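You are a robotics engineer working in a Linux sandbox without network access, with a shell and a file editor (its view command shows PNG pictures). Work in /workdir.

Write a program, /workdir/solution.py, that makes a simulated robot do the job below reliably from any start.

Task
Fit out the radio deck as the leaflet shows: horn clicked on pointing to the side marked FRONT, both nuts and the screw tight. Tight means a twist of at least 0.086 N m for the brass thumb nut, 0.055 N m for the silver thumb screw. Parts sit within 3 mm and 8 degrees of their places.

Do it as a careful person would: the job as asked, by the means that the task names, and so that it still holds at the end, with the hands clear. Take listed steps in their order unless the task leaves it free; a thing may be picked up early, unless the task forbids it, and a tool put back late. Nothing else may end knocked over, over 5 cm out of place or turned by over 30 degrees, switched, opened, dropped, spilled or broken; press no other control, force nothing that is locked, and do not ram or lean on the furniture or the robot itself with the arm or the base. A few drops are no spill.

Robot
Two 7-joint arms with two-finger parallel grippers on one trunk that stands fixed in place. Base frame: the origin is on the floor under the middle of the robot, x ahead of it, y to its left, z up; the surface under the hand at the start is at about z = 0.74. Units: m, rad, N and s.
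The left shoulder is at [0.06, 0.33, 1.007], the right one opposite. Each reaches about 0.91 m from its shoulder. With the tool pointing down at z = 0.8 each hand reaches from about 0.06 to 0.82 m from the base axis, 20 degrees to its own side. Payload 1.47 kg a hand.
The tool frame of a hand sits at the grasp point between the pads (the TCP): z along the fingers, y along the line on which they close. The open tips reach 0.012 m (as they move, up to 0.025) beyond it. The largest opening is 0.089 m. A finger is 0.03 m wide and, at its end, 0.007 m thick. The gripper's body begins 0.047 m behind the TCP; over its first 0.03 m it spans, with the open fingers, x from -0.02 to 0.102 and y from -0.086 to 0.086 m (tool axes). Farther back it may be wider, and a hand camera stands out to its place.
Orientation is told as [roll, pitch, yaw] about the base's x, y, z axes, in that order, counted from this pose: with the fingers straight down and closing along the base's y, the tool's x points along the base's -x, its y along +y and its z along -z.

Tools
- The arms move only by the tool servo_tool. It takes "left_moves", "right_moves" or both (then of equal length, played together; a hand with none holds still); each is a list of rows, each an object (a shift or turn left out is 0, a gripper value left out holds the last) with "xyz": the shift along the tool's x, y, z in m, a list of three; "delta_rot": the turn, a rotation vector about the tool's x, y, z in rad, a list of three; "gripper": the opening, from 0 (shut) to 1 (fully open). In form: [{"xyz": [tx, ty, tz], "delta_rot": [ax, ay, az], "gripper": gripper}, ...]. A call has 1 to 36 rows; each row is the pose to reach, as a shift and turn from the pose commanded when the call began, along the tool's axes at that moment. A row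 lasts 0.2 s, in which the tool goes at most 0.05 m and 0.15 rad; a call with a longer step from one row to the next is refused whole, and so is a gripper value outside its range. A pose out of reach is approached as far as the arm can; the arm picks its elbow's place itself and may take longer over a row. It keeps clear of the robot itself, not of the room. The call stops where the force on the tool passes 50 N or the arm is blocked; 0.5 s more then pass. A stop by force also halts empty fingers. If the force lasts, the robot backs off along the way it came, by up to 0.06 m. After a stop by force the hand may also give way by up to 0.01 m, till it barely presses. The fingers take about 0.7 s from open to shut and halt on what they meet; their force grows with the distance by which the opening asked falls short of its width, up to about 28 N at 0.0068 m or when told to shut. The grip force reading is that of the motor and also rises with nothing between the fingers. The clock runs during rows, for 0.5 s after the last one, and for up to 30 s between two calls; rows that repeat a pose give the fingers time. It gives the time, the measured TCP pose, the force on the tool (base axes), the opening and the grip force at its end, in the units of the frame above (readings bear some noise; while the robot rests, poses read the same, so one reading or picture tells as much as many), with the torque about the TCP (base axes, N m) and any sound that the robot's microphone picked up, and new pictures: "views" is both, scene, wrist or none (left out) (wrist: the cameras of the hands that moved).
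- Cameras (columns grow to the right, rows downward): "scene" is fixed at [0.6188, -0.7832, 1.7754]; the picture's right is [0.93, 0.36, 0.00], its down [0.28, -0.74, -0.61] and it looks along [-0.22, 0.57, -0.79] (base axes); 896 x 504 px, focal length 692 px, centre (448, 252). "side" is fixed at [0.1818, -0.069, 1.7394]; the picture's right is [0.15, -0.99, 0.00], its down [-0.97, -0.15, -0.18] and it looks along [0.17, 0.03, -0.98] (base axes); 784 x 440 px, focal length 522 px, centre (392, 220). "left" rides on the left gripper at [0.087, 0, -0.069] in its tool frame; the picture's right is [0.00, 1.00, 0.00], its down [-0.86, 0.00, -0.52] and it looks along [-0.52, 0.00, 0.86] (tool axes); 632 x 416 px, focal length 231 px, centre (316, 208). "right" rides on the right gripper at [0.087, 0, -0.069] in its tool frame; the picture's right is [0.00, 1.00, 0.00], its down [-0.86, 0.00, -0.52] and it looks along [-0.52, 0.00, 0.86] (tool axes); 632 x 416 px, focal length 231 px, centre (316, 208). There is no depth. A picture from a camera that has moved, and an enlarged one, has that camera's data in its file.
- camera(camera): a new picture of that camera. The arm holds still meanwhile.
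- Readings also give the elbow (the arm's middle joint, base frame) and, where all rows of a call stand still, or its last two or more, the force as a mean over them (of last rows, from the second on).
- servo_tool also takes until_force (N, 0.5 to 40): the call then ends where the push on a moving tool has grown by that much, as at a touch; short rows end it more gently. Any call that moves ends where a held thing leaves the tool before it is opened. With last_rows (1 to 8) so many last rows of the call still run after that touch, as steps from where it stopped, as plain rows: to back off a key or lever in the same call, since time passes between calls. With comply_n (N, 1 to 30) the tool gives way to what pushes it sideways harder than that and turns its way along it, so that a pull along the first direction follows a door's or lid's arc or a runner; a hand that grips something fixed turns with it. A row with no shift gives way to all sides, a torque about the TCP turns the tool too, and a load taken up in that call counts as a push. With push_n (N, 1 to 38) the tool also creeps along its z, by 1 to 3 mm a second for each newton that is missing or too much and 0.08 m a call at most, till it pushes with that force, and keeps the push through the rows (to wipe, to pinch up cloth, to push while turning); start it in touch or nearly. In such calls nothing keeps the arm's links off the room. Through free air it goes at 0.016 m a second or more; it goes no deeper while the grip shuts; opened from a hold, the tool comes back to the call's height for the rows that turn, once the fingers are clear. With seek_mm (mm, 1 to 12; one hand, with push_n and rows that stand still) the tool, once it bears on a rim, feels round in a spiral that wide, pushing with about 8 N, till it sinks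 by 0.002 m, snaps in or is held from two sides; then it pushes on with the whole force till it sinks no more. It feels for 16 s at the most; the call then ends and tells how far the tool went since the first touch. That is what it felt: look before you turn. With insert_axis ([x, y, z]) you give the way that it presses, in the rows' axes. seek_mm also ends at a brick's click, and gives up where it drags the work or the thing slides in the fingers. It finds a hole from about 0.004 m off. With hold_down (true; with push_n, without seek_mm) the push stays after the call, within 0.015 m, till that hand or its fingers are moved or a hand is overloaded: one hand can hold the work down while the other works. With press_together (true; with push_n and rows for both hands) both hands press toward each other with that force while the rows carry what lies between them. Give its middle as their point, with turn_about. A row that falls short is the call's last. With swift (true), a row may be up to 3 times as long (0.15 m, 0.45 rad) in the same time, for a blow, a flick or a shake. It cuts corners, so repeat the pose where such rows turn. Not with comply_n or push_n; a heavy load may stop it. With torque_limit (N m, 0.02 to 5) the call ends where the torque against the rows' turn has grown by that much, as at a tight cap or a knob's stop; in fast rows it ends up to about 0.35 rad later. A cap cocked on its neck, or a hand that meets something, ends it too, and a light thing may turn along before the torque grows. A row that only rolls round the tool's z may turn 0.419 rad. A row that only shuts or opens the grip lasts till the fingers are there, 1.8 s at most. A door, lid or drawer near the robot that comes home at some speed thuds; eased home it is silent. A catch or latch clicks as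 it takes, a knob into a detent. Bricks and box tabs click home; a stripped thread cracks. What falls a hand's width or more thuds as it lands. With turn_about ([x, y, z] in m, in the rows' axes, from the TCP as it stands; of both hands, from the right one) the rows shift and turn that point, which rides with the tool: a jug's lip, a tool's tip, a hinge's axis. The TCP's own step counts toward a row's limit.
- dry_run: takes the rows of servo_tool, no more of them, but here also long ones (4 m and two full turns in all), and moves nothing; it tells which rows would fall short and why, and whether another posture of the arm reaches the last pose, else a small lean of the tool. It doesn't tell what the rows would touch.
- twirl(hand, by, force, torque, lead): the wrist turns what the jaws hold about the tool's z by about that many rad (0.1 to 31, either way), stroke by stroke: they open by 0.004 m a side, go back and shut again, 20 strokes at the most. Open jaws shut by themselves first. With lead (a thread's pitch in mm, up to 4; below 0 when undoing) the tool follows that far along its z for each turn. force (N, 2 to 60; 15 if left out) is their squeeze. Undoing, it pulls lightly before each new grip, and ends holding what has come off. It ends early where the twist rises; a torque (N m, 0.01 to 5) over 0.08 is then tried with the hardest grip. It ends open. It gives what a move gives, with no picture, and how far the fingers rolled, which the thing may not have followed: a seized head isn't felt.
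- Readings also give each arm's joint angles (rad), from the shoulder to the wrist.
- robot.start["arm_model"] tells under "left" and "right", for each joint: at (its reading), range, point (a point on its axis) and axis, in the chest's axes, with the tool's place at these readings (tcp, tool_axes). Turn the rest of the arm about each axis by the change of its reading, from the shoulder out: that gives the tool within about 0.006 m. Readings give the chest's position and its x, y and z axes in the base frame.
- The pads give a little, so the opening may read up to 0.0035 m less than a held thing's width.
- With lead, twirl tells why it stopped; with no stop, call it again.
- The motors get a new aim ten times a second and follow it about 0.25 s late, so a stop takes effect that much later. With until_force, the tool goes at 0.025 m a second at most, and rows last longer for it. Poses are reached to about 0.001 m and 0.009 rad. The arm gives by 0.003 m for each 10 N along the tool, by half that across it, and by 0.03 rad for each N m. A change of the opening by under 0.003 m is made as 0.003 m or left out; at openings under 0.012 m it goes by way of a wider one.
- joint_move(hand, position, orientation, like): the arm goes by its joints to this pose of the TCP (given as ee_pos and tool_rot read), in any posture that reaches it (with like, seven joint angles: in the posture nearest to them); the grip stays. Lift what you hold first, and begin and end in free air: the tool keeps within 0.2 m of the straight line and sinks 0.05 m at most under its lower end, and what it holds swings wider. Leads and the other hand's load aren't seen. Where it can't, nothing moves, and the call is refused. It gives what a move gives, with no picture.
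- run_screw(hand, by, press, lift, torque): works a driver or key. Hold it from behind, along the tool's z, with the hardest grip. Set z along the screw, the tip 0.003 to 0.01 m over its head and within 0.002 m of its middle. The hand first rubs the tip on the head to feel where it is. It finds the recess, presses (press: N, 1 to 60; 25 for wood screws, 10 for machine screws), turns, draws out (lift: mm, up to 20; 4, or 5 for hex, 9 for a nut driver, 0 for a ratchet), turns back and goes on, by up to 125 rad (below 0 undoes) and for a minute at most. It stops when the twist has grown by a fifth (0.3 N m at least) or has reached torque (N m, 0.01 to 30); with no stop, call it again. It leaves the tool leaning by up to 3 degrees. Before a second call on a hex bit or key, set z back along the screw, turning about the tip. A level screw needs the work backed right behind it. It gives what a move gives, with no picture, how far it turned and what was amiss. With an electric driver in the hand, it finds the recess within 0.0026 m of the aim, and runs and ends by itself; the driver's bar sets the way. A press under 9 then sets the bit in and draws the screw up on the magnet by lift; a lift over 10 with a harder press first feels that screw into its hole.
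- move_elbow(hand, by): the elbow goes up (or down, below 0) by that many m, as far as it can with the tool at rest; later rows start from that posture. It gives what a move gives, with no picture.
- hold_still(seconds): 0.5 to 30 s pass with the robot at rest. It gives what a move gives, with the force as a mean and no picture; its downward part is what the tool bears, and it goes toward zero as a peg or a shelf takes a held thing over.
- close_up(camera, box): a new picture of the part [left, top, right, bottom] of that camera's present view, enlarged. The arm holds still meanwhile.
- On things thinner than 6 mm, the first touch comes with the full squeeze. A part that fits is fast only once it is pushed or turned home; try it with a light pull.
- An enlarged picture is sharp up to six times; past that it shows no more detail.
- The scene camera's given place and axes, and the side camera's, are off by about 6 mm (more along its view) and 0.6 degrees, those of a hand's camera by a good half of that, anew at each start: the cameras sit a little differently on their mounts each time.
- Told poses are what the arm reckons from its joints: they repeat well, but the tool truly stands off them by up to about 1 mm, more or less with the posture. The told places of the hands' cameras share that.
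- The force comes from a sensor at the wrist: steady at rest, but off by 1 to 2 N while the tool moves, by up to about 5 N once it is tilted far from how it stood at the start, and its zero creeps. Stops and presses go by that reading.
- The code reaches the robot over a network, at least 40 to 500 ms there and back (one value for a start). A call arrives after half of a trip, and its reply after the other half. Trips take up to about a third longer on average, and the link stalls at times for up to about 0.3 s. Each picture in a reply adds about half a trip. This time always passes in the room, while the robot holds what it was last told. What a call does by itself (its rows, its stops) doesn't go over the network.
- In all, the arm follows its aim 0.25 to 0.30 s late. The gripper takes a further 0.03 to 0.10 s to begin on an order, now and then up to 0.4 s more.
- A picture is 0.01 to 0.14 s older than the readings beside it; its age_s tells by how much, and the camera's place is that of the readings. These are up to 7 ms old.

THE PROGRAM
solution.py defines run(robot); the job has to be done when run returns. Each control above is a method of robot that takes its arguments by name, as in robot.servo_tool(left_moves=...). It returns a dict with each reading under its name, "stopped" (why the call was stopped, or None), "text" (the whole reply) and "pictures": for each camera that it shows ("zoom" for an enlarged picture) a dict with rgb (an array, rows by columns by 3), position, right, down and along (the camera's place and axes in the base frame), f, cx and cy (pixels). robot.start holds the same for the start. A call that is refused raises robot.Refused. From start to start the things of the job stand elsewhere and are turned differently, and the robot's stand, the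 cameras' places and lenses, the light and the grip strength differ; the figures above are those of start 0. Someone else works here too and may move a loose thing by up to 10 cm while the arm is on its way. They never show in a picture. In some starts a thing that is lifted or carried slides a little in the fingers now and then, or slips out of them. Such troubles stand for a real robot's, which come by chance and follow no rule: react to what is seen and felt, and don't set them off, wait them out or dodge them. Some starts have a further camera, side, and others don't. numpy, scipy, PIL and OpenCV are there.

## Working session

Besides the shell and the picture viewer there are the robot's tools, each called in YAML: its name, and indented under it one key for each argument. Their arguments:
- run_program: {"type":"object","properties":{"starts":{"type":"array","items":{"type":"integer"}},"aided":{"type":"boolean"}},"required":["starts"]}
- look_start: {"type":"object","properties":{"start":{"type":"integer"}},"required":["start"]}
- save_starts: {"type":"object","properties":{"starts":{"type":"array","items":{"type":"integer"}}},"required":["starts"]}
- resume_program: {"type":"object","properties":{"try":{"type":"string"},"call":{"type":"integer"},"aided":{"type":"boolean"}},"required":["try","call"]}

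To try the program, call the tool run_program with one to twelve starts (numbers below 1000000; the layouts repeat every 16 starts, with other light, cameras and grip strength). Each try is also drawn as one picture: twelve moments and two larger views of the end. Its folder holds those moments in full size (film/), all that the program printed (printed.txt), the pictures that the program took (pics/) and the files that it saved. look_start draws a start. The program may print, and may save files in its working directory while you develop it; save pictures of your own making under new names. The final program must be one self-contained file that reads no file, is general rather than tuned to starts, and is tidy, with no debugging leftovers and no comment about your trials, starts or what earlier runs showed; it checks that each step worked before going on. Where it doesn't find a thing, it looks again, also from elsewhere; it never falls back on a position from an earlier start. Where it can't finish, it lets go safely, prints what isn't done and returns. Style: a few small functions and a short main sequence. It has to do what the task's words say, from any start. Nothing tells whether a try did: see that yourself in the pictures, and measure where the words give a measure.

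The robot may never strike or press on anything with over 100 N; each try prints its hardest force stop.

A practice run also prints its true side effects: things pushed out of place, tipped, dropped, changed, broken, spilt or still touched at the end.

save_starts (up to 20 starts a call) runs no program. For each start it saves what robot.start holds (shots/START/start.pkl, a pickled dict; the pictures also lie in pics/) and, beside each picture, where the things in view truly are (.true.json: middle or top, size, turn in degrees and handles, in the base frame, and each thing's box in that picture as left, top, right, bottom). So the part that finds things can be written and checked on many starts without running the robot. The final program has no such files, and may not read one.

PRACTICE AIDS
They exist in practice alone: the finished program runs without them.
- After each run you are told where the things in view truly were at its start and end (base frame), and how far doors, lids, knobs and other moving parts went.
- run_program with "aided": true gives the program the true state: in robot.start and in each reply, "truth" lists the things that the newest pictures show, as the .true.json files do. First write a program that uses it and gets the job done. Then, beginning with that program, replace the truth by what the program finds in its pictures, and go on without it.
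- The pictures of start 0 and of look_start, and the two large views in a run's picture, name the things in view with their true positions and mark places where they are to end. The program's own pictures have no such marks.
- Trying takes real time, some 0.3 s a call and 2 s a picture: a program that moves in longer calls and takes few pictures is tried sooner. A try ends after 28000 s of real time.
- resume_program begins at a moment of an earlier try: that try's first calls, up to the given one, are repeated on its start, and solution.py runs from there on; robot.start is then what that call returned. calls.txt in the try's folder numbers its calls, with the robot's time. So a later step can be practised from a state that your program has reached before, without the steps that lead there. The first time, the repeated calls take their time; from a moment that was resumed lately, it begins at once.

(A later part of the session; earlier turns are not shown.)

```bash
cd /workdir; cat src/f_plan.py src/i_find.py
```

```text
# ---------------------------------------------------------------- the parts, and how to take them where they belong

TABLE = -10 * MM
LEANS = np.radians(np.add.outer([0, 90, 180, -90], [0, 15, 35, 45, 55, 75]).ravel())
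PAD_SPOTS = np.array([(0, 7), (0, 5), (0, 3.2), (9, 5), (-9, 5), (9, 3.2), (-9, 3.2), (11, 3.8), (-11, 3.8),
                      (12.5, 5), (-12.5, 5)]) * MM
YAWS = np.radians(np.arange(0, 360, 15))
ROOM_TO_TAKE, ROOM_TO_LEAVE = 10 * MM, 4.5 * MM


def grasps_of(pinches):
    """Tool poses in a part's frame, with their widths and how loosely they hold.

    A pinch is the yaw of the line on which the fingers close (None: the part's z), the width and the point taken.
    """
    poses, widths, costs = [], [], []
    for yaw, width, point in pinches:
        frame = pose(np.array(point) * MM, (np.pi / 2, 0, 0) if yaw is None else (0, 0, yaw - np.pi / 2))
        for flip in (0, np.pi):
            for lean in LEANS:
                T = frame @ pose(turn=(0, np.pi + lean, 0)) @ flat(0, 0, 0, flip)
                for aside, deep in PAD_SPOTS:
                    poses.append(T @ pose((aside, 0, deep - tip_reach(width * MM))))
                    widths.append(width * MM)
                    costs.append(60 * (0.007 - deep) + 40 * abs(aside))
    return np.array(poses), np.array(widths), np.array(costs)


class Part:
    """ups are the directions of its own frame that can point up while it lies still, the usual one first.

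    It is put into its seat by the first of its pinches; the others only serve to move it.
    x is its place on the deck. levels are its heights (mm): where it begins to go in, where it is surely in,
    where it is let go, and where it ends. It comes down aside of x where something stands close by.
    """

    def __init__(self, name, shape, ups, pinches, x, levels, yaws=(0,), aside=0):
        self.name, self.shape, self.yaws, self.lead_in = name, shape, yaws, np.array([aside, 0, 7]) * MM
        self.entry, self.inside, self.level, self.home = np.array(levels) * MM
        self.seat = pose((x * MM, 0, self.level))
        self.middle = (shape.points.min(0) + shape.points.max(0)) / 2
        self.radius = norm(shape.points - self.middle).max()
        self.rests = [self.resting(pose(turn=swing(up, UP))) for up in ups]
        self.grasps, self.widths, self.looseness = grasps_of(pinches)
        self.seating = np.arange(len(self.grasps)) < len(self.grasps) / len(pinches)
        self.round, self.gaudy = len(yaws) > 2, name in ("clamp", "horn")  # nothing near has their colours
        self.pose, self.grasp, self.held, self.misses = None, None, None, []
        self.seated, self.fast, self.done = False, False, False

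    def resting(self, T):
        """The pose turned as T, with its middle over the origin and its lowest point at z = 0."""
        return pose((*-apply(T, self.middle)[:2], -apply(T, self.shape.points)[:, 2].min())) @ T

    def twins(self, T):
        """The poses that look the same as T. Of a round part on its side, those with x level."""
        if self.round and abs(T[2, 2]) < 0.7:
            return [T @ flat(0, 0, 0, np.arctan2(-T[2, 0], T[2, 1]))]
        return [T @ flat(0, 0, 0, yaw) for yaw in self.yaws]

    def like(self, T, other):
        """The pose that looks the same as T and is turned the least from the other."""
        if self.round:
            return T @ flat(0, 0, 0, yaw_of(inv(T) @ other))
        return min(self.twins(T), key=lambda twin: norm(turn_of(inv(twin) @ other)))

    def offset(self, T, other):
        """How far apart, and how far turned from each other, two poses of the part are."""
        return norm(apply(T, self.middle) - apply(other, self.middle)), norm(turn_of(inv(self.like(T, other)) @ other))

    @property
    def place(self):
        return apply(self.pose, self.middle)


def make_parts():
    across, nut = np.pi / 2, nut_shape()
    servo = Part("servo", servo_shape(), [UP, Y, -Y], [(across, 19.7, (0, 0, 30)), (0, 54.7, (0, 0, 24))],
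                 -48, (45.5, 19.2, 16, 16))
    clamp = Part("clamp", clamp_shape(), [UP], [(across, 30, (x, 0, 4.2)) for x in (0, -28, 28)],
                 -48, (57.2, 47.2, 44.2, 44.2), (0, np.pi))
    nuts = [Part(name, nut, [UP, Y], [(0, 14.2, (0, 0, 6.3))], x, (57.2, 54.9, 53.9, 49.6), YAWS)
            for name, x in (("first nut", -13), ("second nut", -83))]
    horn = Part("horn", horn_shape(), [UP, -UP, unit(Y + 8 * X), unit(Y - 8 * X)],
                [(0, 14.1, (0, 0, 6.2)), *((across + side / 8, 35.9, (0, -10.9, 3.8)) for side in (-1, 1))],
                -58, (60.8, 59.2, 58, 56.3))
    screw = Part("screw", screw_shape(), [UP, Y, -UP], [(0, 12.6, (0, 0, 15)), (None, 18.9, (0, 0, 9.6))],
                 -58, (64, 61.2, 60.1, 57), YAWS)
    pack = Part("pack", pack_shape(), [UP, -UP, Y, -Y, X, -X], [(across, 46.7, (0, 0, 20)), (None, 24.5, (0, 0, 12.2))],
                42.6, (30.5, 20.5, 17.7, 17.7), aside=6)
    return [servo, clamp, *nuts, horn, screw, pack]


def lattice(x0, x1, y0, y1, z0, z1, spacing=9.0):
    """Points on the faces of a box (mm)."""
    ticks = [np.linspace(a, b, int((b - a) / spacing) + 2) for a, b in ((x0, x1), (y0, y1), (z0, z1))]
    points = grid(*ticks)
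    return points[((points == points.min(0)) | (points == points.max(0))).any(1)] * MM


def finger_points(opening):
    """The outlines of the fingers' plates and spines, in the tool's frame."""
    plate = np.vstack([rounded(15.6, 0, 38), np.c_[np.arange(-10.5, 11, 3), np.zeros(8)],
                       [(x, y) for x in (-15.6, 15.6) for y in range(6, 36, 4)]])
    spine = np.array([(x, y) for x in (-8.2, -2.7, 2.7, 8.2) for y in (6, 14, 25, 40)])
    points = np.vstack([np.c_[outline, np.full(len(outline), z)]
                        for outline, z in ((plate, 0.2), (plate, 3.8), (plate, 7.3), (spine, 11), (spine, 14))]) * MM
    return np.vstack([apply(T, points) for T in finger_poses(opening)])


def body_points(opening):
    """The gripper's links, its body and camera, and the wrist, in the tool's frame."""
    links = opening / MM / 2 + 42
    camera = apply(pose((0.087, 0, -0.069), (0, -0.547, 0)), lattice(-13, 13, -14, 14, -26, 1))
    return np.vstack([lattice(-19, 19, -links + 20, links - 20, -30, -22), lattice(-20, 20, -links, links, -80, -47, 13),
                      lattice(-58, 38, -45, 45, -140, -90, 16), lattice(-48, 48, -48, 48, -290, -150, 24), camera])


class Relief:
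    """The heights of what stands on the table, on a grid of 1 mm, for a hand to keep clear of."""
    HALF = np.array([480, 380])

    def __init__(self, parts):
        x, y = np.indices(2 * self.HALF + 1) * MM - self.HALF[:, None, None] * MM
        leaflet, neighbours = np.clip((y - 0.122) * 1.45, 0, 0.28), 0.07 * (x < -0.355)
        self.exact = TABLE + np.maximum(leaflet, neighbours)
        for shape, T in [(BOARD, np.eye(4)), (DECK, np.eye(4))] + [(p.shape, p.pose) for p in parts if p.pose is not None]:
            self.draw(shape, T)
        self.near, self.wide = (ndimage.maximum_filter(self.exact, size) for size in (3, 17))
        self.low = ndimage.minimum_filter(self.exact, 5)

    def cells(self, points):
        cells = np.clip(np.rint(points[..., :2] / MM).astype(int) + self.HALF, 0, 2 * self.HALF)
        return cells[..., 0], cells[..., 1]

    def draw(self, shape, T):
        i, j = self.cells(apply(T, shape.points))
        i, j = np.mgrid[i.min():i.max() + 1, j.min():j.max() + 1].reshape(2, -1)
        ground = np.c_[(np.c_[i, j] - self.HALF) * MM, np.full(len(i), TABLE)]
        depth = shape.depth(apply(inv(T), ground + UP), apply(inv(T), ground))
        self.exact[i, j] = np.maximum(self.exact[i, j], TABLE + depth)

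    def gap(self, heights, poses, points):
        """For each pose, how far the lowest of the points that ride with it is above the heights."""
        placed = points @ np.swapaxes(poses[..., :3, :3], -1, -2) + poses[..., None, :3, 3]
        return (placed[..., 2] - heights[self.cells(placed)]).min(-1)


def grasp_costs(hands, relief, part, T, room, seated=False, cramped=np.inf):
    """For each hand and grasp, the cost of holding the part that way at pose T; infinite where it can't be done."""
    tools = T @ part.grasps
    lean, skew = angle(tools[:, :3, 2], -UP), abs(tools[:, 2, 1])
    costs = np.array([hand.strain(tools) + hand.strain(raised(tools, 0.04)) for hand in hands]) / 2
    costs += part.looseness + 1.5 * lean + 2 * skew + [[0.1 * hand.parked] for hand in hands]
    for miss in part.misses:
        costs += 1.5 * (abs(tools - miss)[:, :3] < (0.3, 0.3, 0.3, 0.02)).all((1, 2))
    costs[:, (lean > 1.1) | (skew > 0.75)] = np.inf
    if seated:
        costs[:, (tools[:, 2, 0] < -0.3) | ~part.seating] = np.inf
    if seated and "nut" in part.name:
        costs[:, (lean > 0.01) | (norm(part.grasps[:, :2, 3]) > 1 * MM)] = np.inf
    for width in np.unique(part.widths):
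        some = np.flatnonzero(np.isfinite(costs).any(0) & (part.widths == width))
        fingers = np.vstack([finger_points(width), finger_points(width + room)])
        tips = relief.gap(relief.near, tools[some], fingers)
        body = relief.gap(relief.wide, tools[some], body_points(width + room))
        tight = 200 * np.maximum(0, 1.3 * MM - tips) + 30 * np.maximum(0, 0.025 - body)
        tight += np.where(tips > 0.4 * MM, 0, cramped)
        costs[:, some] += np.where((tips > -1.2 * MM) & (body > 6 * MM), tight, np.inf)
    return costs


def free_spots(relief, radius, count=4):
    """Places on the board with room round them, well apart from one another."""
    clear = ndimage.distance_transform_edt(abs(relief.exact) < 0.5 * MM) * MM
    clear = np.minimum(clear, radius + 0.03) - 0.05 * norm(np.indices(clear.shape).T - relief.HALF).T * MM
    spots = []
    for _ in range(count):
        cell = np.array(np.unravel_index(clear.argmax(), clear.shape))
        spots.append((cell - relief.HALF) * MM)
        clear[max(0, cell[0] - 70):cell[0] + 70, max(0, cell[1] - 70):cell[1] + 70] = -1
    return spots


def stops_for(part, relief, rests):
    """Poses in which the part could be set down on the board."""
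    stops = [flat(*spot, 0, yaw) @ rest for spot in free_spots(relief, part.radius) for rest in rests for yaw in YAWS[::2]]
    return [T for T in stops if relief.gap(relief.wide, T, part.shape.points) > -0.5 * MM]


def plan(hands, relief, part):
    """The hand, the grasp and the pose to set the part down in: its seat, or a stop on the way to a better grasp.

    Also tells whether it is the seat. None where no hand has a clear way to take the part.
    """
    def costs_at(poses, room, **options):
        return np.array([grasp_costs(hands, relief, part, T, room, **options) for T in poses])
    twins, seats = part.twins(part.pose), part.twins(part.seat)
    here, ahead, stops = costs_at(twins, ROOM_TO_TAKE, cramped=6), costs_at(seats, ROOM_TO_LEAVE, seated=True), []
    if (here.min(0) + ahead).min() > 6:
        stops = stops_for(part, relief, part.rests[1:] if part.name == "screw" else part.rests)
        there, best = costs_at(stops, ROOM_TO_TAKE), ahead.min(0)
        leave = there
        if part.radius < 0.02:  # a light part may, as a last resort, be let go from just above the board
            leave = np.minimum(there, 20 + costs_at([raised(T, 0.018) for T in stops], ROOM_TO_TAKE))
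        for _ in range(2):
            via = leave + (there + best).min((1, 2))[:, None, None] + 1
            best = np.minimum(best, via.min(0))
        ahead = np.concatenate([ahead, via])
    total = here.min(0) + ahead
    if not np.isfinite(total.min()):
        return None
    goal, hand, grasp = np.unravel_index(total.argmin(), total.shape)
    part.pose = twins[here[:, hand, grasp].argmin()]
    return hands[hand], grasp, (seats + stops)[goal], goal < len(seats)


def rough_plan(hands, relief, part):
    """The hand, an upright pose round any piece of the part, the opening, and the shift that leads into the open."""
    points = apply(part.pose, part.shape.points)
    ground, options = points[:, 2].min(), []
    for yaw, share in product(YAWS, (0, 0.3, 0.6, 1)):
        frame = flat(*part.place[:2], ground + 2.5 * MM + tip_reach(0.018), yaw) @ DOWN
        x, y, _ = apply(inv(frame), points).T
        for aside in share * np.array([x.min() - 0.008, x.max() + 0.008]):
            y_between = y[abs(x - aside) < 0.017]
            opening = np.clip(np.ptp(y_between) + 6 * MM, 0.015, FULL_OPENING)
            T = frame @ pose((aside, (y_between.min() + y_between.max()) / 2, 0))
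            outline = np.vstack([finger_points(opening), finger_points(opening - 8 * MM), body_points(opening)])
            if opening < FULL_OPENING and relief.gap(relief.near, T, outline) > 0.4 * MM:
                options += [(hand.strain(T) + share + 10 * opening, hand, T, opening) for hand in hands]
    cost, hand, T, opening = min(options, key=lambda option: option[0], default=[np.inf] * 4)
    if np.isinf(cost):
        part.pose = None
        raise Trouble("no hand has a clear way to take it")
    clear = ndimage.distance_transform_edt(relief.exact < ground + 2 * MM).clip(0, 30)

    def room(way):
        return sum(clear[relief.cells(points + t * way)].min() for t in (0.2, 0.5, 1)) - 200 * abs(part.place[1] + way[1])
    return hand, T, opening, max(circle(0, 0, 0.025, 1 * MM, 24), key=room)


# ---------------------------------------------------------------- finding the parts

LOOKOUTS = [(0, (-0.165, -0.04), 0.36, Y), (1, (0.165, -0.04), 0.36, Y), (0, (-0.04, -0.07), 0.3, Y + X),
            (1, (0.04, -0.07), 0.3, Y - X), (0, (-0.24, -0.1), 0.27, Y - X), (1, (0.25, -0.1), 0.27, Y + X)]
FAIR_SHARE, GOOD_SHARE, SURE_SHARE = 0.63, 0.8, 0.93


def tint(rgb, colour):
    """How much (0 to 1) pixels are of a colour."""
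    r, g, b = np.moveaxis(np.log(rgb + 10.0), -1, 0)
    ruddy, golden = r - g, g - b
    margin = {"grey": 0.2 - np.maximum(abs(ruddy), 0.8 * abs(golden)), "red": ruddy - 0.7, "blue": -0.3 - golden,
              "yellow": 0.7 * np.minimum(golden - np.maximum(0.5, 0.33 + 1.3 * ruddy), 0.4 + 2 * ruddy)}[colour]
    return np.clip(0.5 + 6 * margin, 0, 1)


def likeness(shape, picture, T):
    """How well (0 to 1) the worst of a shape's colours shows where it should. Glare counts as half."""
    shares, eye = [], apply(inv(T), picture.camera[:3, 3])
    for colour, marks in shape.marks.items():
        points = apply(T, marks[shape.depth(eye, marks) == 0])
        uv = picture.project(points[~picture.screened(points)])
        if picture.inside(uv).sum() > 2:
            rgb = sample(picture.smooth, uv[None, picture.inside(uv)])
            shares.append(np.maximum(tint(rgb, colour), 0.5 * (rgb[..., :2].min(-1) > 230)).mean())
    return min(shares, default=0)


def stands_out(image, *sizes):
    """What is left of an image when all patches larger than one of the sizes are taken away."""
    return np.min([cv2.morphologyEx(image.astype(np.float32), cv2.MORPH_TOPHAT, np.ones(size)) for size in sizes], 0)


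def paint(part, rgb):
    """How much each cell (1 mm) of a plan of the table has of the look that sets this part apart."""
    light = rgb.max(-1) / np.median(rgb.max(-1))
    if part.name == "servo":
        return stands_out(tint(rgb, "grey") * (light < 0.65), (58, 58))
    if part.name == "screw":
        return stands_out(tint(rgb, "grey") * (light > 0.65), (1, 27), (27, 1))
    if part.round:
        return stands_out(np.log((rgb[..., 1] + 6) / (rgb[..., 2] + 6)), (1, 21), (21, 1)) * tint(rgb, "yellow")
    return tint(rgb, next(iter(part.shape.marks)))


def sightings(job, part, picture, count=4):
    """The places where a picture shows a patch of the part's look and size, the likeliest first."""
    points = np.moveaxis(np.mgrid[-0.35:0.35:MM, -0.19:0.135:MM], 0, -1)
    points = np.dstack([points, np.full(points.shape[:2], part.middle[2])])
    uv, heed = picture.project(points), np.ones(picture.rgb.shape[:2], np.float32)
    for shape, T, _ in job.screen(picture, part).screens:
        outline = cv2.convexHull(picture.project(apply(T, shape.points)).astype(np.int32))
        cv2.fillConvexPoly(heed, outline, 0.6 * (part.name != "servo" and shape is not part.shape))
    look = paint(part, sample(picture.smooth, uv)) * sample(cv2.erode(heed, np.ones((3, 3))), uv) * picture.inside(uv)
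    score = cv2.GaussianBlur(look, (0, 0), 0.5 * part.radius / MM, borderType=cv2.BORDER_CONSTANT)
    peaks = (score == ndimage.maximum_filter(score, int(1.5 * part.radius / MM))) & (score > 0.06)
    return [np.average(points, (0, 1), look * (norm(points - peak) < 1.3 * part.radius) + 1e-9)
            for peak in points[peaks][np.argsort(-score[peaks])[:count]]]


def settled(part, T, picture, relief):
    """A fitted pose put right by the knowledge that the part lies on something."""
    T = part.twins(T)[0]
    up = max((sign * rest[2, :3] for rest in part.rests for sign in (1, -1)), key=lambda up: up @ T[2, :3])
    if angle(up, T[2, :3]) < (0.14 if part.round else 0.05):
        T = turned(T, swing(T[:3, :3] @ up, UP), apply(T, part.middle))
    gap, ray = relief.gap(relief.low, T, part.shape.points), apply(T, part.middle) - picture.camera[:3, 3]
    return pose(-gap * ray / ray[2]) @ T if -15 * MM < gap < 4 * MM else T


def slid(part, picture, T, reach):
    """A pose shifted across the view, by up to reach, onto the picture's edges, and how well it lies there."""
    _, uv, normals = visible_edges(part.shape, picture, inv(picture.camera) @ T)
    if len(uv) < 30:
        return 0, T
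    middle = apply(T, part.middle)
    shift, score = best_slide(picture, uv, normals, reach * picture.f / norm(middle - picture.camera[:3, 3]))
    T = pose(picture.at_height(picture.project(middle) + shift, middle[2]) - middle) @ T
    return score * (1 + likeness(part.shape, picture, T)), T


def tipped(part, picture, T):
    """Tips, turns and lifts a guess step by step while it lies better on the picture's edges."""
    reach = 0.001 + 0.1 * part.radius
    score, T = slid(part, picture, T, reach)
    for _ in range(6):
        middle = apply(T, part.middle)
        ray = unit(middle - picture.camera[:3, 3])
        steps = [turned(T, sign * turn, middle) for sign in (1, -1) for turn in (0.13 * X, 0.13 * Y, 0.05 * UP)]
        steps += [pose(sign * 0.006 * ray) @ T for sign in (1, -1) if not part.round]
        better, step = max((slid(part, picture, step, reach) for step in steps), key=lambda pair: pair[0])
        if better < 1.01 * score:
            break
        score, T = better, step
    return T


def grounds(part, relief, place):
    """The planes that the part may lie on near a place: level ones, and gentle and steep ramps up whatever step is there."""
    ticks = np.linspace(-0.9, 0.9, 21) * part.radius
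    offsets = grid(ticks, ticks, [0])
    around = relief.exact[relief.cells(place + offsets)]
    around = np.minimum(around, np.median(around) + 0.01)
    levels = [pose(z * UP) for z in np.unique(np.round(np.percentile(around, [0, 50, 100]), 3))]
    tip = unit(np.cross((around - around.mean()) @ offsets, UP))
    ramps = [pose((around.min() + around.max()) / 2 * UP, slope * tip) for slope in (0.15, 0.3, 0.5, 0.7) if len(levels) > 1]
    return levels, ramps[:2], ramps[2:]


def guesses(part, picture, place, planes, rests, reach, count=5):
    """The part laid down near a place in every way, each slid onto the picture's edges; the best few."""
    tried, best = [], []
    for plane, rest in product(planes, rests):
        for yaw in [0] if part.round and abs(rest[2, 2]) > 0.7 else np.radians(np.arange(0, 360, 8)):
            T = plane @ flat(0, 0, 0, yaw) @ rest
            middle = apply(T, part.middle)
            tried.append(slid(part, picture, pose(picture.at_height(picture.project(place), middle[2]) - middle) @ T, reach))
    for _, T in sorted(tried, key=lambda pair: -pair[0]):
        if len(best) < count and all(part.offset(T, other)[1] > 0.3 or abs(T - other)[2, 3] > 5 * MM for other in best):
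            best.append(T)
    return best


def trials(part, picture, relief, place, reach):
    """Batches of guesses, from the likely to the unlikely."""
    if part.pose is not None:
        yield [slid(part, picture, part.pose, reach)[1]]
    ray = np.linspace(picture.camera[:3, 3], place, 300)
    place = [*ray[ray[:, 2] - part.middle[2] < relief.low[relief.cells(ray)]], place][0]
    levels, gentle, steep = grounds(part, relief, place)
    usual, other = np.split(part.rests, [3 if part.name == "screw" else 1])
    for planes, rests in ((levels, usual), (gentle, usual), (steep, usual), (levels, other), (gentle[1:] + steep[1:], other)):
        yield guesses(part, picture, place, planes, rests, reach)
    top = relief.wide[relief.cells(place)]
    if not part.round and top > 0.01:
        perches = [pose(top * UP, tip) for slope in (0.3, 0.6) for tip in circle(0, 0, slope, 0, 8)]
        tried = [tipped(part, picture, T) for T in guesses(part, picture, place, perches, usual, reach, 20)]
        yield sorted(tried, key=lambda T: -slid(part, picture, T, 2 * MM)[0])[:5]


def judge(part, picture, relief, guess, slack):
    """Fits a guess. Gives what speaks for the outcome, the share of its edges that were found, and its pose."""
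    T, found = fit_pose(part.shape, picture, guess, (0.005, 0.005, 0.004 * slack, 0.1 * slack, 0.1 * slack, 0.15), (3,))
    like, gap = likeness(part.shape, picture, T), relief.gap(relief.low, T, part.shape.points)
    expected = part.pose is not None and np.less(part.offset(T, part.pose), (0.005, 0.3)).all()
    odd = int(T[2, 2] < (-0.7 if part.name == "screw" else 0.7)) + int(relief.exact[relief.cells(T[:3, 3])] > 0.01)
    doubt = 0.06 * slack + 0.15 * odd + min(0.25, 30 * max(0, abs(gap) - 2 * MM))
    trust = 1 if expected or part.gaudy else 1 - doubt * min(1, 230 / len(found))
    if found.mean() * trust < FAIR_SHARE or len(found) < 40 or like < (0.05 if expected else 0.25):
        return 0, 0, None
    return (found.sum() - 0.7 * (~found).sum()) * (1 + like) * (1 - doubt + 0.2 * expected), found.mean(), T


def recognise(job, part, hand, place):
    """Takes a close-up of a place and sets the part's pose from it, or to None where the part is not there."""
    relief, reach = job.relief(without=part), 0.004 + 0.4 * part.radius
    picture = job.screen(hand.picture(place, part.radius + reach), part)
    picture.screens.append((HOLDER, np.eye(4), 0))
    best = 0, 0, None
    for batch in trials(part, picture, relief, place, reach):
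        fits = [judge(part, picture, relief, T, 0.1) for T in batch]
        fits += [judge(part, picture, relief, tipped(part, picture, T), 1) for T in batch[:3]]
        best = max([best] + fits, key=lambda fit: fit[0])
        if best[1] > GOOD_SHARE and (best[1] > SURE_SHARE or abs(best[2][2, :3]).max() > 0.995):
            break
    if best[2] is not None and not part.round:
        flips = [best[2] @ pose(part.middle, np.pi * axis) @ pose(-part.middle) for axis in (X, Y, UP)]
        best = max([best] + [judge(part, picture, relief, T, 1) for T in flips], key=lambda fit: fit[0])
    part.pose = None if best[2] is None else settled(part, best[2], picture, relief)


def search(job, parts, near):
    """Looks for the parts from one lookout after another until all are found, from fresh and near ones first."""
    def effort(k):
        return job.looks.count(k) + 8 * norm(near[:2] - LOOKOUTS[k][1]) + (k > 1)
    for k in sorted(range(len(LOOKOUTS)), key=effort):
        if any(part.pose is None for part in parts):
            side, spot, height, ahead = LOOKOUTS[k]
            hand, spot, relief = job.hands[side], np.array([*spot, 0]), job.relief()
            job.looks.append(k)
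            bring_out(job, hand, relief)
            travel(hand, overlook(hand, spot, height, ahead), relief, margin=0.05, opening=FULL_OPENING)
            picture = hand.picture(spot, 0.52 * height)
            for part in sorted(parts, key=lambda part: -part.radius):
                for place in sightings(job, part, picture) if part.pose is None else []:
                    recognise(job, part, hand, place)
                    if part.pose is not None:
                        break
```

```bash
cd /workdir; cat src/c_models.py src/e_hand.py; cat runs/054_start93/printed.txt | cut -c1-300 | head -30
```

```text
def deck_shape():
    """x runs from the servo's well to the tray; FRONT is on the side of -y."""
    s = Shape(1.3)
    s.box(-100, 100, -40, 40, 2, 11.1, foot=False)
    s.box(-96.1, 94.1, -29.9, 29.9, 11.1, 14.2, foot=False)
    s.outline(rectangle(-70.7, -25.7, -39.7, -30.7), 11.2)
    s.box(-9.2, -6.8, -26.7, 26.7, 14.3, 28.5, foot=False)
    s.box(91.7, 94.1, -26.7, 26.7, 14.3, 28.5, foot=False)
    s.solid(rectangle(-6.8, 91.7, -24.3, 24.3), 14.3, 17.8)
    for d in (-1, 1):
        s.box(*sorted((-48 + d * 21.1, -48 + d * 28.4)), -13.55, 13.55, 14.3, 42, foot=False)
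        s.box(*sorted((-48 + d * 28.4, -48 + d * 41.15)), -13.55, 13.55, 14.3, 44.2, foot=False)
        s.box(-69.1, -26.9, *sorted((d * 11.85, d * 13.55)), 14.3, 30, foot=False)
        s.box(-9.2, 94.1, *sorted((d * 24.3, d * 26.7)), 14.3, 28.5, foot=False)
        s.cylinder(-48 + d * 35, 0, 2.08, 44.2, 55, foot=False, top=False)
        s.ring(-91.3, d * 26.1, 0.95, 16.5)
        s.ring(-17.9, d * 26.1, 0.95, 16.5)
    return s


def servo_shape():
    s = Shape(0.9)
    s.box(-20.1, 20.1, -9.85, 9.85, 0.3, 37.5)
    s.cylinder(-10, 0, 6.9, 37.5, 39.4, foot=False)
    s.cylinder(-10, 0, 2.8, 39.4, 44.2, foot=False)
    s.ring(-10, 0, 1.3, 44.2)
    s.solid(circle(0, 0, 3.2, 0)[:, :2], 37.5, 44.2)  # the fingers must keep out of here
    s.outline(rectangle(-20.1, 20.1, -9.85, 9.85), 6.7)
    s.outline(rectangle(-20.1, 20.1, -9.85, 9.85), 24.8)
    for d in (-1, 1):
        s.box(*sorted((d * 20.1, d * 27.35)), -9.3, 9.3, 26.3, 28.5)
        s.ring(d * 24.07, -5, 2.25, 28.7)
        s.ring(d * 24.07, 5, 2.25, 28.7)
    s.mark("grey", grid([0, 8, 16], [-6, 0, 6], [0.3, 37.5]), grid([-14, 0, 14], [-9.85, 9.85], [31, 35]))
    s.mark("yellow", circle(-10, 0, 2.1, 44.2), circle(-10, 0, 2.8, 42))
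    return s


def clamp_shape():
    s = Shape(1.0)
    for d in (-1, 1):
        s.solid(rectangle(*sorted((d * 20.9, d * 42.1)), -15, 15), 0.15, 4.85)
        s.solid(rectangle(-42.1, 42.1, *sorted((d * 10.57, d * 15))), 0.15, 4.85)
        for z in (0.15, 4.85):
            s.ring(d * 35.1, 0, 2.58, z)
    for z in (0.15, 4.85):
        s.outline(rectangle(-42.1, 42.1, -15, 15), z)
        s.outline(rectangle(-20.9, 20.9, -10.57, 10.57), z)
    s.mark("blue", grid([-38, -27, 27, 38], [-10, 10], [0.15, 4.85]), grid([-10, 10], [-12.8, 12.8], [0.15, 4.85]))
    return s


def nut_shape():
    s = Shape(0.5)
    s.cylinder(0, 0, 7.02, 0, 9)
    s.ring(0, 0, 2.17, 0)
    s.ring(0, 0, 2.17, 9)
    s.mark("yellow", circle(0, 0, 4.6, 0), circle(0, 0, 4.6, 9), circle(0, 0, 7.02, 4.5))
    return s


def horn_shape():
    s = Shape(0.6)
    s.cylinder(0, 0, 7.05, 0.2, 7.5)
    s.prism([(-3.5, -28.8), (3.5, -28.8), (5.28, -3), (-5.28, -3)], 2.4, 7.3)
    s.ring(0, 0, 3.2, 0.2)
    s.ring(0, 0, 1.62, 7.5)
    s.ring(0, -19.04, 1.45, 7.3)
    s.ring(0, -24.57, 1.45, 7.3)
    s.mark("red", circle(0, 0, 5.3, 7.5), circle(0, 0, 7.05, 4), grid([-2.7, 2.7], [-10, -15, -22], [2.4, 7.3]))
    return s


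def screw_shape():
    s = Shape(0.45)
    s.cylinder(0, 0, 6.3, 10.7, 18.6)
    s.cylinder(0, 0, 5.77, 18.6, 19.1, foot=False)
    s.cylinder(0, 0, 3.5, 7.5, 10.7, top=False)
    s.cylinder(0, 0, 1.2, 0.2, 7.5, top=False)
    s.mark("grey", circle(0, 0, 4.5, 19.1), circle(0, 0, 4.9, 10.7), circle(0, 0, 6.3, 15), circle(0, 0, 1.2, 3, 6))
    return s


def pack_shape():
    s = Shape(1.3)
    s.box(-47.8, 47.8, -23.35, 23.35, 0.3, 24.5)
    s.line((-47.8, 9, 24.5), (47.8, 9, 24.5))
    s.ring(42.1, 1.8, 2.7, 24.5)
    s.ring(42.1, -13.3, 2.7, 24.5)
    along = [-40, -30, -10, 10, 30, 40]
    s.mark("yellow", grid(along, [11.5, 21], [24.5]), grid(along, [-15, 0, 15], [0.3]), grid(along, [-23.35, 23.35], [12]))
    s.mark("grey", grid(along[:-1], [-20, -12, 5], [24.5]))
    return s


def finger_shape():
    """x across the finger, y up from its tip, z outward from the face of its pad."""
    s = Shape(0.7)
    pad, plate = rounded(14.6, 1.25, 36), rounded(15.6, 0, 38)
    s.solid(pad, 0.2, 2.3)
    s.solid(plate, 2.3, 7.3)
    s.solid(rounded(8.2, 6, 50), 7.3, 14)
    for corners, z in ((pad, 0.2), (plate, 7.3)):
        s.path([(-corners[3, 0], 27), *corners[12:], *corners[:4], (corners[3, 0], 27)], z)
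    s.line((14.7, 0.9, 2.3), (14.7, 0.9, 7.3))
    return s


def tip_reach(width):
    """How far the finger tips lie beyond the TCP at an opening; they swing on links of 55 mm."""
    return np.sqrt(0.055 ** 2 - (width / 2 - 0.0089) ** 2) - 0.0304


def finger_poses(width):
    return [flat(0, 0, 0, side) @ pose((0, width / 2, tip_reach(width)), (-np.pi / 2, 0, 0)) for side in (0, np.pi)]


def board_shape():
    """The board under the deck, with the rests of the clamp and the horn, and the screw's holder."""
    s = Shape(5.0)
    s.box(-301, 301, -111, 111, -10, 0)
    s.box(-246.5, -240.5, 22.5, 68.5, 0, 8)
    s.box(-192, -186, 22.5, 68.5, 0, 8)
    s.box(-141, -129, 36.5, 42.5, 0, 2.5)
    s.cylinder(-135, 62, 2.5, 0, 3)
    s.box(135, 145, -55, -45, 0, 1.5)
    for side in (-1, 1):
        s.box(*sorted((140 + 2.4 * side, 140 + 6 * side)), -55, -45, 0, 9)
        s.box(135, 145, *sorted((2.4 * side - 50, 6 * side - 50)), 0, 9)
    return s


def holder_shape():
    s = Shape(5.0)
    s.cylinder(140, -50, 6.1, 0, 9)
    return s


DECK, BOARD, HOLDER, FINGER = deck_shape(), board_shape(), holder_shape(), finger_shape()


# ---------------------------------------------------------------- one arm with its gripper and camera

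FULL_OPENING = 0.0887
GIVE = 0.0005  # m for each N of push
DOWN = pose(turn=(0, np.pi, 0))
UPPER_ARM, FOREARM, WRIST_OFFSET, WRIST_TO_TCP = 0.2977, 0.3511, 0.076, 0.247


class Trouble(Exception):
    """A step did not work; the message says what was seen or felt."""


class Hand:
    """Its poses are in the world, which is the deck's frame once the deck is found; base is the robot's pose there."""

    def __init__(self, robot, side):
        self.robot, self.side, self.reply = robot, side, robot.start
        self.sign = 1 if side == "left" else -1
        self.base, self.fix, self.drift = np.eye(4), np.eye(4), np.zeros(3)
        self.root = np.add(robot.start["chest position"], robot.start["arm_model"][side]["point"][0])
        self.tool = self.read_pose()
        picture = Picture(robot.start["pictures"][side])
        self.lens = picture.f, picture.centre, picture.size
        self.mount = inv(self.tool) @ picture.told
        self.parked, self.gripped = False, 0

    def read(self, name):
        return np.array(self.reply[f"{self.side}_{name}"], float)

    def read_pose(self):
        turn = Rotation.from_euler("xyz", self.read("tool_rot")).as_rotvec()
        return self.base @ pose(self.read("ee_pos") + self.drift, turn) @ DOWN

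    @property
    def width(self):
        return float(self.read("grip_width"))

    @property
    def shoulder(self):
        return apply(self.base, self.root)

    def anchor(self, deck):
        """Moves the world's origin to where this hand's camera saw the deck."""
        self.base, self.tool = inv(deck) @ self.base, inv(deck) @ self.tool

    def posture(self, at, axis):
        """With the elbow up: the span from shoulder to wrist, the wrist's bend, and where its roll is zero."""
        top = at - WRIST_TO_TCP * axis - self.shoulder
        forearm = unit(top)
        for _ in range(4):
            zero = unit(forearm - dot(forearm, axis)[..., None] * axis)
            wrist = top - WRIST_OFFSET * zero
            span, out = norm(wrist), unit(wrist)
            cosine = (FOREARM ** 2 + span ** 2 - UPPER_ARM ** 2) / (2 * FOREARM * span)
            droop = 0.22 + np.arccos(np.clip(cosine, -1, 1))[..., None]
            forearm = np.cos(droop) * out - np.sin(droop) * unit(UP - out[..., 2:] * out)
        return span, angle(forearm, axis), zero

    def roll(self, T):
        zero = self.posture(T[..., :3, 3], T[..., :3, 2])[2]
        return np.arctan2(dot(T[..., :3, 1], zero), dot(T[..., :3, 0], zero))

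    def rolled(self, at, axis, roll):
        """The tool pose at a place, pointing along axis, with the last joint at about that angle."""
        zero = self.posture(at, axis)[2]
        x = np.cos(roll) * zero - np.sin(roll) * np.cross(axis, zero)
        T = pose(at)
        T[:3, :3] = np.c_[x, np.cross(axis, x), axis]
        return T

    def present_roll(self):
        joint = self.sign * self.read("joint angles")[6]
        return joint + wrap(self.roll(self.tool) - joint)

    def strain(self, T):
        """How awkward tool poses are for this arm; infinite where they are out of reach."""
        span, bend, _ = self.posture(T[..., :3, 3], T[..., :3, 2])
        roll = abs(self.roll(T))
        across = -self.sign * apply(inv(self.base), T[..., :3, 3] - WRIST_TO_TCP * T[..., :3, 2])[..., 1]
        beyond = np.maximum(0, [40 * (span - 0.615), 4 * (0.28 - span), 2 * (roll - 2.3), 2 * (0.8 - bend),
                                2 * (bend - 2.0), 3 * across]).sum(0)
        within = (0.2 < span) & (span < 0.641) & (0.5 < bend) & (bend < 2.5) & (roll < 2.8) & (across < 0.25)
        return np.where(within, 0.5 * span + 0.02 * roll + beyond, np.inf)

    def call(self, control, **arguments):
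        """Any control other than rows that moves this arm."""
        self.reply = getattr(self.robot, control)(hand=self.side, **arguments)
        self.tool = self.read_pose()
        return self.reply

    def is_at(self, T):
        told = self.read_pose()
        return norm(T[:3, 3] - told[:3, 3]) < 3.5 * MM and norm(turn_of(inv(T) @ told)) < 0.03

    def raise_elbow(self):
        """The elbow wanders sideways on long moves; it goes back up once it leans over."""
        out = unit(self.tool[:3, 3] - WRIST_TO_TCP * self.tool[:3, 2] - self.shoulder)
        elbow = apply(self.base, self.read("elbow")) - self.shoulder
        if abs(elbow @ unit(np.cross(out, UP))) > 0.07:
            self.call("move_elbow", by=0.3)

    def follow(self, poses, opening=None, **options):
        """Goes through tool poses, one to a row. Tells whether it got through without a stop."""
        while poses:
            poses = between(self.tool, poses[0], 0.04)[:-1] + poses
            steps = [inv(self.tool) @ T for T in poses[:36]]
            rows = [{"xyz": T[:3, 3].tolist(), "delta_rot": turn_of(T).tolist()} for T in steps]
            if opening is not None:
                rows[0]["gripper"] = float(min(1, opening / FULL_OPENING))
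            self.reply = self.robot.servo_tool(**{f"{self.side}_moves": rows}, **options)
            aim, poses = poses[len(steps) - 1], poses[36:]
            there = self.is_at(aim) and not self.reply["stopped"] and "push_n" not in options
            self.tool = aim if there else self.read_pose()
            if self.width < self.gripped - 3 * MM:
                self.gripped = 0
                raise Trouble("it slipped in the fingers")
            if self.reply["stopped"]:
                return False
        return True

    def leg(self, goal):
        """Poses from here straight to goal, with the last joint kept within its range and the wrist kept bent."""
        a, first, last = self.tool, self.present_roll(), self.roll(goal)
        shift, lean = goal[:3, 3] - a[:3, 3], goal[:3, 2] - a[:3, 2]
        t = np.linspace(0, 1, int(max(norm(shift) / 0.02, abs(last - first) / 0.09, norm(lean) / 0.05)) + 2)[:, None]
        places, inward = a[:3, 3] + t * shift, unit((self.shoulder - goal[:3, 3]) * (1, 1, 0))
        for bow in (0, 0.2, 0.4, 0.6):
            axes = unit(a[:3, 2] + t * lean + 4 * t * (1 - t) * bow * inward)
            bends = self.posture(places, axes)[1]
            if bends.min() > min(0.6, bends[0], bends[-1]) - 0.05:
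                break
        return [self.rolled(*each) for each in zip(places, axes, first + t[:, 0] * (last - first))]

    def jump(self, goal):
        """Goes to a pose by the joints, into the usual posture."""
        T = inv(self.base) @ goal @ inv(DOWN)
        self.call("joint_move", position=(T[:3, 3] - self.drift).tolist(),
                  orientation=Rotation.from_matrix(T[:3, :3]).as_euler("xyz").tolist(),
                  like=[0.5, 0.2, 0.1, 2.2, 0, 0.9, float(self.sign * self.roll(goal))])

    def straight(self, goal, step=0.02, **options):
        return self.follow(between(self.tool, goal, step), **options)

    def press(self, force, rows=10, **feel):
        """Pushes straight down with a force, then takes the strain off the arm again."""
        if self.follow([self.tool] * rows, push_n=force, insert_axis=(-self.tool[2, :3]).tolist(), **feel):
            text = self.reply["text"]
            self.follow([raised(self.tool, GIVE * force)] * 2)
            self.tool = self.read_pose()
            return text
        return self.reply["text"]

    def twist(self, by, opening, **options):
        """Sets the fingers, then turns the last joint alone."""
        turns = np.linspace(0, by, int(abs(by) / 0.2) + 2)
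        return self.follow([self.tool @ flat(0, 0, 0, a) for a in turns], opening, **options)

    def grip(self, opening):
        self.follow([self.tool] * 3, opening=opening)

    def picture(self, point=None, radius=None):
        """The camera's whole view, or a close-up of a ball round a point. It also tells the tool's exact pose."""
        if point is None:
            data = self.robot.camera(camera=self.side)["pictures"][self.side]
        else:
            f, centre, size = self.lens
            local = apply(inv(self.tool @ self.mount @ self.fix), point)
            depth = max(local[2], 0.03)
            half = size / 2 * np.clip(2 * f * radius * norm(local) / depth ** 2 / size[1], 1 / 6, 1)
            middle = np.clip(f * local[:2] / depth + centre, half, size - half)
            box = np.r_[middle - half, middle + half].round().astype(int).tolist()
            data = self.robot.close_up(camera=self.side, box=box)["pictures"]["zoom"]
        picture = Picture(data, self.base)
        self.tool = picture.told @ inv(self.mount)
        self.drift = apply(inv(self.base), self.tool[:3, 3]) - self.read("ee_pos")
        picture.camera = picture.told @ self.fix
        picture.screens = [(FINGER, self.tool @ T, 0.8 * MM) for T in finger_poses(self.width)]
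        return picture
screw: it does not sit in its seat
screw: it is nowhere to be seen
screw: it is nowhere to be seen
screw: it is nowhere to be seen
screw: it is nowhere to be seen
screw: it is nowhere to be seen
screw: it is nowhere to be seen
screw: it is nowhere to be seen
screw: it is nowhere to be seen
screw: it is nowhere to be seen
Stopped: the screw could not be fitted. Not done: screw, pack.
```

```bash
cd /workdir; wc runs/054_start93/calls.txt; grep -n "seek_mm\|push_n" runs/054_start93/calls.txt | cut -c1-220 | tail -20; ls runs/054_start93/pics | wc -l; cat show.py | head -40; cat mk.sh; ls x v | head -80
```

```text
 1269  5076 29142 runs/054_start93/calls.txt
814
import pickle, json, numpy as np
for s in range(16):
    d=pickle.load(open(f'shots/{s}/start.pkl','rb'))
    if s==0:
        for k,v in d.items():
            if k=='pictures': print(k,{a:{c:(e.shape if c=='rgb' else e) for c,e in b.items()} for a,b in v.items()})
            else: print(k,v)
    print('---',s, list(d['pictures']), d['left_ee_pos'], d['right_ee_pos'], d['left_tool_rot'], d['right_tool_rot'], d['chest position'] if 'chest position' in d else '')
    seen={}
    import glob
    for f in glob.glob(f'shots/{s}/pics/*.true.json'):
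        for t in json.load(open(f))['things']:
            seen[(t['name'],tuple(t['centre']))]=t
    for k in sorted(seen):
        t=seen[k]
        if any(w in t['name'] for w in ['servo','pack','thumb','deck','board']):
            print('   ',t['name'],t['centre'],t['size'],t['yaw'],t['tilt'],t['foot_top_z'], {a:b for a,b in t.items() if a not in('name','centre','size','yaw','tilt','foot_top_z','box')})
#!/bin/bash
cd /workdir; cat src/*.py x/devlog.py "$@" > solution.py; python -m py_compile solution.py
v:
a.png
b.png
b1.png
b2.png
b3.png
c.png

x:
M15.npy
M7.npy
c1.py
c2.py
c3.py
c4.py
c5.py
c6.py
c7.py
c8.py
c9.py
cal7.npy
deck7.pkl
deck7b.pkl
dev.py
devlog.py
e1.py
e10.py
e2.py
e3.py
e4.py
e5.py
e6.py
e7.py
e8.py
e9.py
full.py
lib0.py
m.py
mount15.npy
off.py
packonly.py
pc.py
q.py
q2.py
r1.py
r2.py
r3.py
r4.py
r5.py
res.py
stress.py
t1.py
t10.py
t11.py
t12.py
t13.py
t14.py
t15.py
t16.py
t17.py
t18.py
t19.py
t2.py
t20.py
t21.py
t22.py
t3.py
t30.py
t31.py
t32.py
t33.py
t34.py
t35.py
t36.py
t37.py
t38.py
t4.py
t5.py
t6.py
t7.py
```

```bash
cd /workdir; sed -n 1,6p runs/054_start93/calls.txt; grep -n twirl runs/054_start93/calls.txt; cat x/devlog.py; cat x/res.py; cat x/stress.py | head -60
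```

```text
1 1.1 s servo_tool
2 6.6 s servo_tool
3 10.8 s servo_tool
4 11.7 s servo_tool
5 12.8 s servo_tool
6 18.2 s servo_tool
238:238 449.4 s twirl
444:444 776.6 s twirl

import os as _os, pickle as _pk, sys as _sys, time as _time
np.set_printoptions(precision=4,suppress=True,linewidth=200)
LOG=[]
_pi=Picture.__init__
def _pinit(self,data,frame=np.eye(4)): _pi(self,data,frame); self.data=data
Picture.__init__=_pinit
_hp=Hand.picture
def _hpic(self,point=None,radius=None,tag=None):
    p=_hp(self,point,radius)
    d=dict(p.data); _os.makedirs('lp',exist_ok=True); d['rgb']=f'lp/{len(LOG)}.png'; cv2.imwrite(d['rgb'],p.rgb)
    d.update(tag=tag or _sys._getframe(1).f_code.co_name,hand=self.side,grip_width=self.width,joints=self.read('joint angles'),fix=self.fix.copy(),mount=self.mount.copy(),base=self.base.copy(),tool=self.tool.copy(),truth=getattr(self.robot,'truth',None),call=self.robot.n,fits=[],
             parts=[(q.name,q.pose,q.seated) for q in JOB[0].parts] if JOB else None)
    p.ix=len(LOG); LOG.append(d); return p
Hand.picture=_hpic
JOB=[]
_ji=Job.__init__
def _jinit(self,robot):
    _ji(self,robot if isinstance(robot,Spy) else Spy(robot)); JOB.append(self)
Job.__init__=_jinit
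def shape_name(shape):
    for q in JOB[0].parts:
        if q.shape is shape: return q.name
    return 'deck' if shape is DECK else 'finger' if shape is FINGER else '?'
_fe=fit_edges
def fit_edges(views,seen_at,spread,slides,**kw):
    x,share=_fe(views,seen_at,spread,slides,**kw)
    for (shape,p),T in zip(views,seen_at(x)):
        if hasattr(p,'ix'): LOG[p.ix]['fits'].append((shape_name(shape),T,share.mean()))
    return x,share
class Spy:
    def __init__(s,r): s._r=r; s.start=r.start; s.Refused=r.Refused; s.truth=r.start.get('truth'); s.n=0; s.t=0
    def __getattr__(s,k):
        f=getattr(s._r,k)
        def g(**kw):
            r=f(**kw); s.n+=1; s.t=r.get('time',s.t)
            if 'truth' in r: s.truth=r['truth']
            if 'heard' in r.get('text',''): print(f'   [{s.n}]',[l for l in r['text'].split('\n') if 'heard' in l])
            if (r.get('stopped') and 'as much as was asked' not in r['stopped'] and 'it sank' not in r['stopped'] and 'torque grew' not in r['stopped'] and k!='twirl'): print(f'   [{s.n} t{s.t}] {k} stopped={r.get("stopped")}')
            return r
        return g
def dump():
    _pk.dump(LOG,open('log.pkl','wb'))
def snap(name):
    j=JOB[0]
    _pk.dump(dict(n=j.hands[0].robot.n,hands=[{k:v for k,v in h.__dict__.items() if k not in('robot','reply')} for h in j.hands],parts=[(q.pose,q.seated,dict(held=q.held,grasp=q.grasp,seat=q.seat)) for q in j.parts]),open(f'snap_{name}.pkl','wb'))
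    print('SNAP',name,'call',j.hands[0].robot.n)
def state(h,t=''):
    print(t,f'[{h.robot.n}] t',h.reply['time'],'p',(h.tool[:3,3]*1e3).round(1),'F',h.read('force'),'T',h.read('ft_torque'),'w',h.width,h.read('grip_force'),'q',h.read('joint angles').round(2),'roll',round(h.present_roll(),2),h.reply['stopped'] or '')
def truths(h,key):
    th=h.robot.truth; th=th if isinstance(th,list) else th['things']
    return [t for t in th if key in t['name']]
KEY={'servo':'new steer','clamp':'servo clamp','nut':'thumb nut','horn':'servo horn','screw':'thumb screw','pack':'hard pack'}
def restore(robot,path):
    s=_pk.load(open('/workdir/runs/'+path,'rb')); job=Job.__new__(Job); spy=Spy(robot); spy.n=s['n']; job.hands=[]; job.parts=make_parts(); JOB.append(job)
    for d in s['hands']:
        h=Hand.__new__(Hand); h.drift=np.zeros(3); h.gripped=0; h.__dict__.update(d); h.robot=spy; h.reply=robot.start; job.hands.append(h)
    for q,v in zip(job.parts,s['parts']):
        q.pose,q.seated=v[:2]
        if len(v)>2: q.__dict__.update(v[2])
    job.looks=[0,1]; job.hand=min(job.hands,key=lambda h:h.parked)
    return job
def show(T): return f"{(T[:3,3]*1e3).round(2)} r{np.degrees(turn_of(T)).round(1)}"
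def tell(h,part,t=''):
    th=truths(h,KEY[part.name.split()[-1]]); o=f'{t} [{h.robot.n}] {part.name} est '+(show(part.pose) if part.pose is not None else 'None')
    if th and part.pose is not None:
        x=min(th,key=lambda x:norm(apply(h.base,x['centre'])-part.place)); o+=f" | true-est {((apply(h.base,x['centre'])-part.place)*1e3).round(1)} yaw {wrap(np.radians(x['yaw'])+yaw_of(h.base))*57.3:.0f} tilt {x['tilt']}"
    print(o+f' #{len(LOG)-1}')


def short(h): return ' | '.join(l for l in h.reply['text'].split('\n') if not l.startswith(('left','right','chest','time'))).replace("the force on the tool changed by as much as was asked; the commanded pose now lies on the row's line, as far along as the tool got",'touch').replace('; the commanded pose is now the measured one','')
def brief(h,t=''):
    q=[q for q in JOB[0].parts if q.held is not None]; T=h.read_pose()
    print(t,f'[{h.robot.n}] t',h.reply['time'],('part' if q else 'tool'),((T@q[0].held if q else T)[:3,3]*1e3).round(1),'F',h.read('force'),'T',h.read('ft_torque'),'w',h.width,short(h)[:200])
_fo=Hand.follow
def _follow(self,poses,opening=None,**o):
    r=_fo(self,poses,opening,**o)
    if o and VERBOSE and ('torque_limit' not in o or not r or abs(self.read('ft_torque')[2])>.07): brief(self,'    '+','.join(k for k in o if k!='insert_axis'))
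    return r
Hand.follow=_follow
_ca=Hand.call
def _call(self,control,**a):
    r=_ca(self,control,**a)
    if control!='move_elbow' and VERBOSE: brief(self,'    '+control)
    return r
Hand.call=_call
VERBOSE=1

_ms=measure
def measure(job,hand,part,level):
    r=_ms(job,hand,part,level); old=part.pose; part.pose=r; tell(hand,part,'measure'); part.pose=old; return r
_tk=take
def take(hand,part,grasp):
    tell(hand,part,f'take {hand.side} lean{np.degrees(angle((part.pose@part.grasps[grasp])[:3,2],-UP)):.0f} spot{PAD_SPOTS[grasp%len(PAD_SPOTS)]*1e3}'); _tk(hand,part,grasp)
import glob as _gb
def auto_restore(robot):
    t=robot.start['time']
    for f in _gb.glob('/workdir/runs/0[4-9]*/snap_to_*.pkl'):
        s=_pk.load(open(f,'rb')); d=_os.path.dirname(f)
        C=open(d+'/calls.txt').read().split('\n') if _os.path.exists(d+'/calls.txt') else []
        if 0<s['n']<len(C) and C[s['n']-1] and abs(float(C[s['n']-1].split()[1])-t)<.11:
            job=restore(robot,f[len('/workdir/runs/'):])
            if all(norm(h.read_pose()[:3,3]-h.tool[:3,3])<.004 for h in job.hands): print('restored',f); return job,f.split('snap_to_')[1][:-4]
            JOB.pop()
    raise RuntimeError('no snapshot')
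def run(robot):
    import traceback
    t0=_time.time(); out=_sys.stdout; _sys.stdout=open('full.txt','w',buffering=1)
    try:
        job,name=auto_restore(robot); servo,clamp,n1,n2,horn,screw,pack=job.parts
        if name=='horn':
            fit(job,horn,click_on); screw.seat[:2,3]=horn.pose[:2,3]
        if name in('horn','screw'): fit(job,screw)
        else: fit(job,[p for p in job.parts if p.name.startswith(name)][0])
    except Exception: traceback.print_exc(file=_sys.stdout)
    finally:
        _sys.stdout.close(); _sys.stdout=out; dump()
        L=open('full.txt').read().split('\n'); names=tuple(q.name+':' for q in JOB[0].parts)+('Stopped','Traceback')
        print('; '.join(l[:90] for l in L if l.startswith(names))[:700],'| done',sum(q.done for q in JOB[0].parts),'real %.0f'%(_time.time()-t0))
RNG=np.random.default_rng(0); ARM=[None]
_cy=carry
def carry(job,hand,part,goal,margin=0.012):
    if getattr(part,'dropped',False): return _cy(job,hand,part,goal,margin)
    part.dropped=True
    n=len(hand.leg(goal@inv(part.held))); ARM[0]=int(RNG.uniform(0.1,1.35)*n); print('ARMED',ARM[0],n)
    _cy(job,hand,part,goal,margin)
    if ARM[0] is not None: drop(hand)
def drop(hand):
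    ARM[0]=None; g,hand.gripped=hand.gripped,0
    hand.grip(hand.width+.008); print('DROP at',(hand.tool[:3,3]*1e3).round(0),'call',hand.robot.n); hand.gripped=g; hand.grip(0); hand.grip(0)
_gl=glide
def glide(hand,way,opening=None):
    if ARM[0] is None or len(way)<3 : return _gl(hand,way,opening)
    if ARM[0]>=len(way): ARM[0]-=len(way); return _gl(hand,way,opening)
    _gl(hand,way[:ARM[0]+1],opening); drop(hand)
def run(robot):
    global RNG
    import traceback
    RNG=np.random.default_rng(int(robot.start['pictures']['left']['rgb'].sum()))
    t0=_time.time(); out=_sys.stdout; _sys.stdout=open('full.txt','w',buffering=1)
    try:
        job=Job(robot); servo,clamp,n1,n2,horn,screw,pack=job.parts
        find_deck(job)
        for hand in job.hands: calibrate(job,hand)
        search(job,job.parts,job.hand.tool[:3,3])
        for part in job.parts:
            snap('to_'+part.name.split()[0])
            try:
                if part in (horn,screw) and not (servo.done and (part is horn or horn.done)): continue
                if part is horn: aim_at_spline(job,servo,horn)
                if part is screw: screw.seat[:2,3]=horn.pose[:2,3]
                fit(job,part,click_on if part is horn else None)
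            except Trouble as t: print('Stopped',t)
    except Exception: traceback.print_exc(file=_sys.stdout)
    finally:
        _sys.stdout.close(); _sys.stdout=out; dump()
        L=open('full.txt').read().split('\n'); names=tuple(q.name+':' for q in JOB[0].parts)+('Stopped','Traceback')
        print('; '.join(l[:60] for l in L if l.startswith(names) and 'slipped' not in l)[:600],'| done',sum(q.done for q in JOB[0].parts),'real %.0f'%(_time.time()-t0))
```

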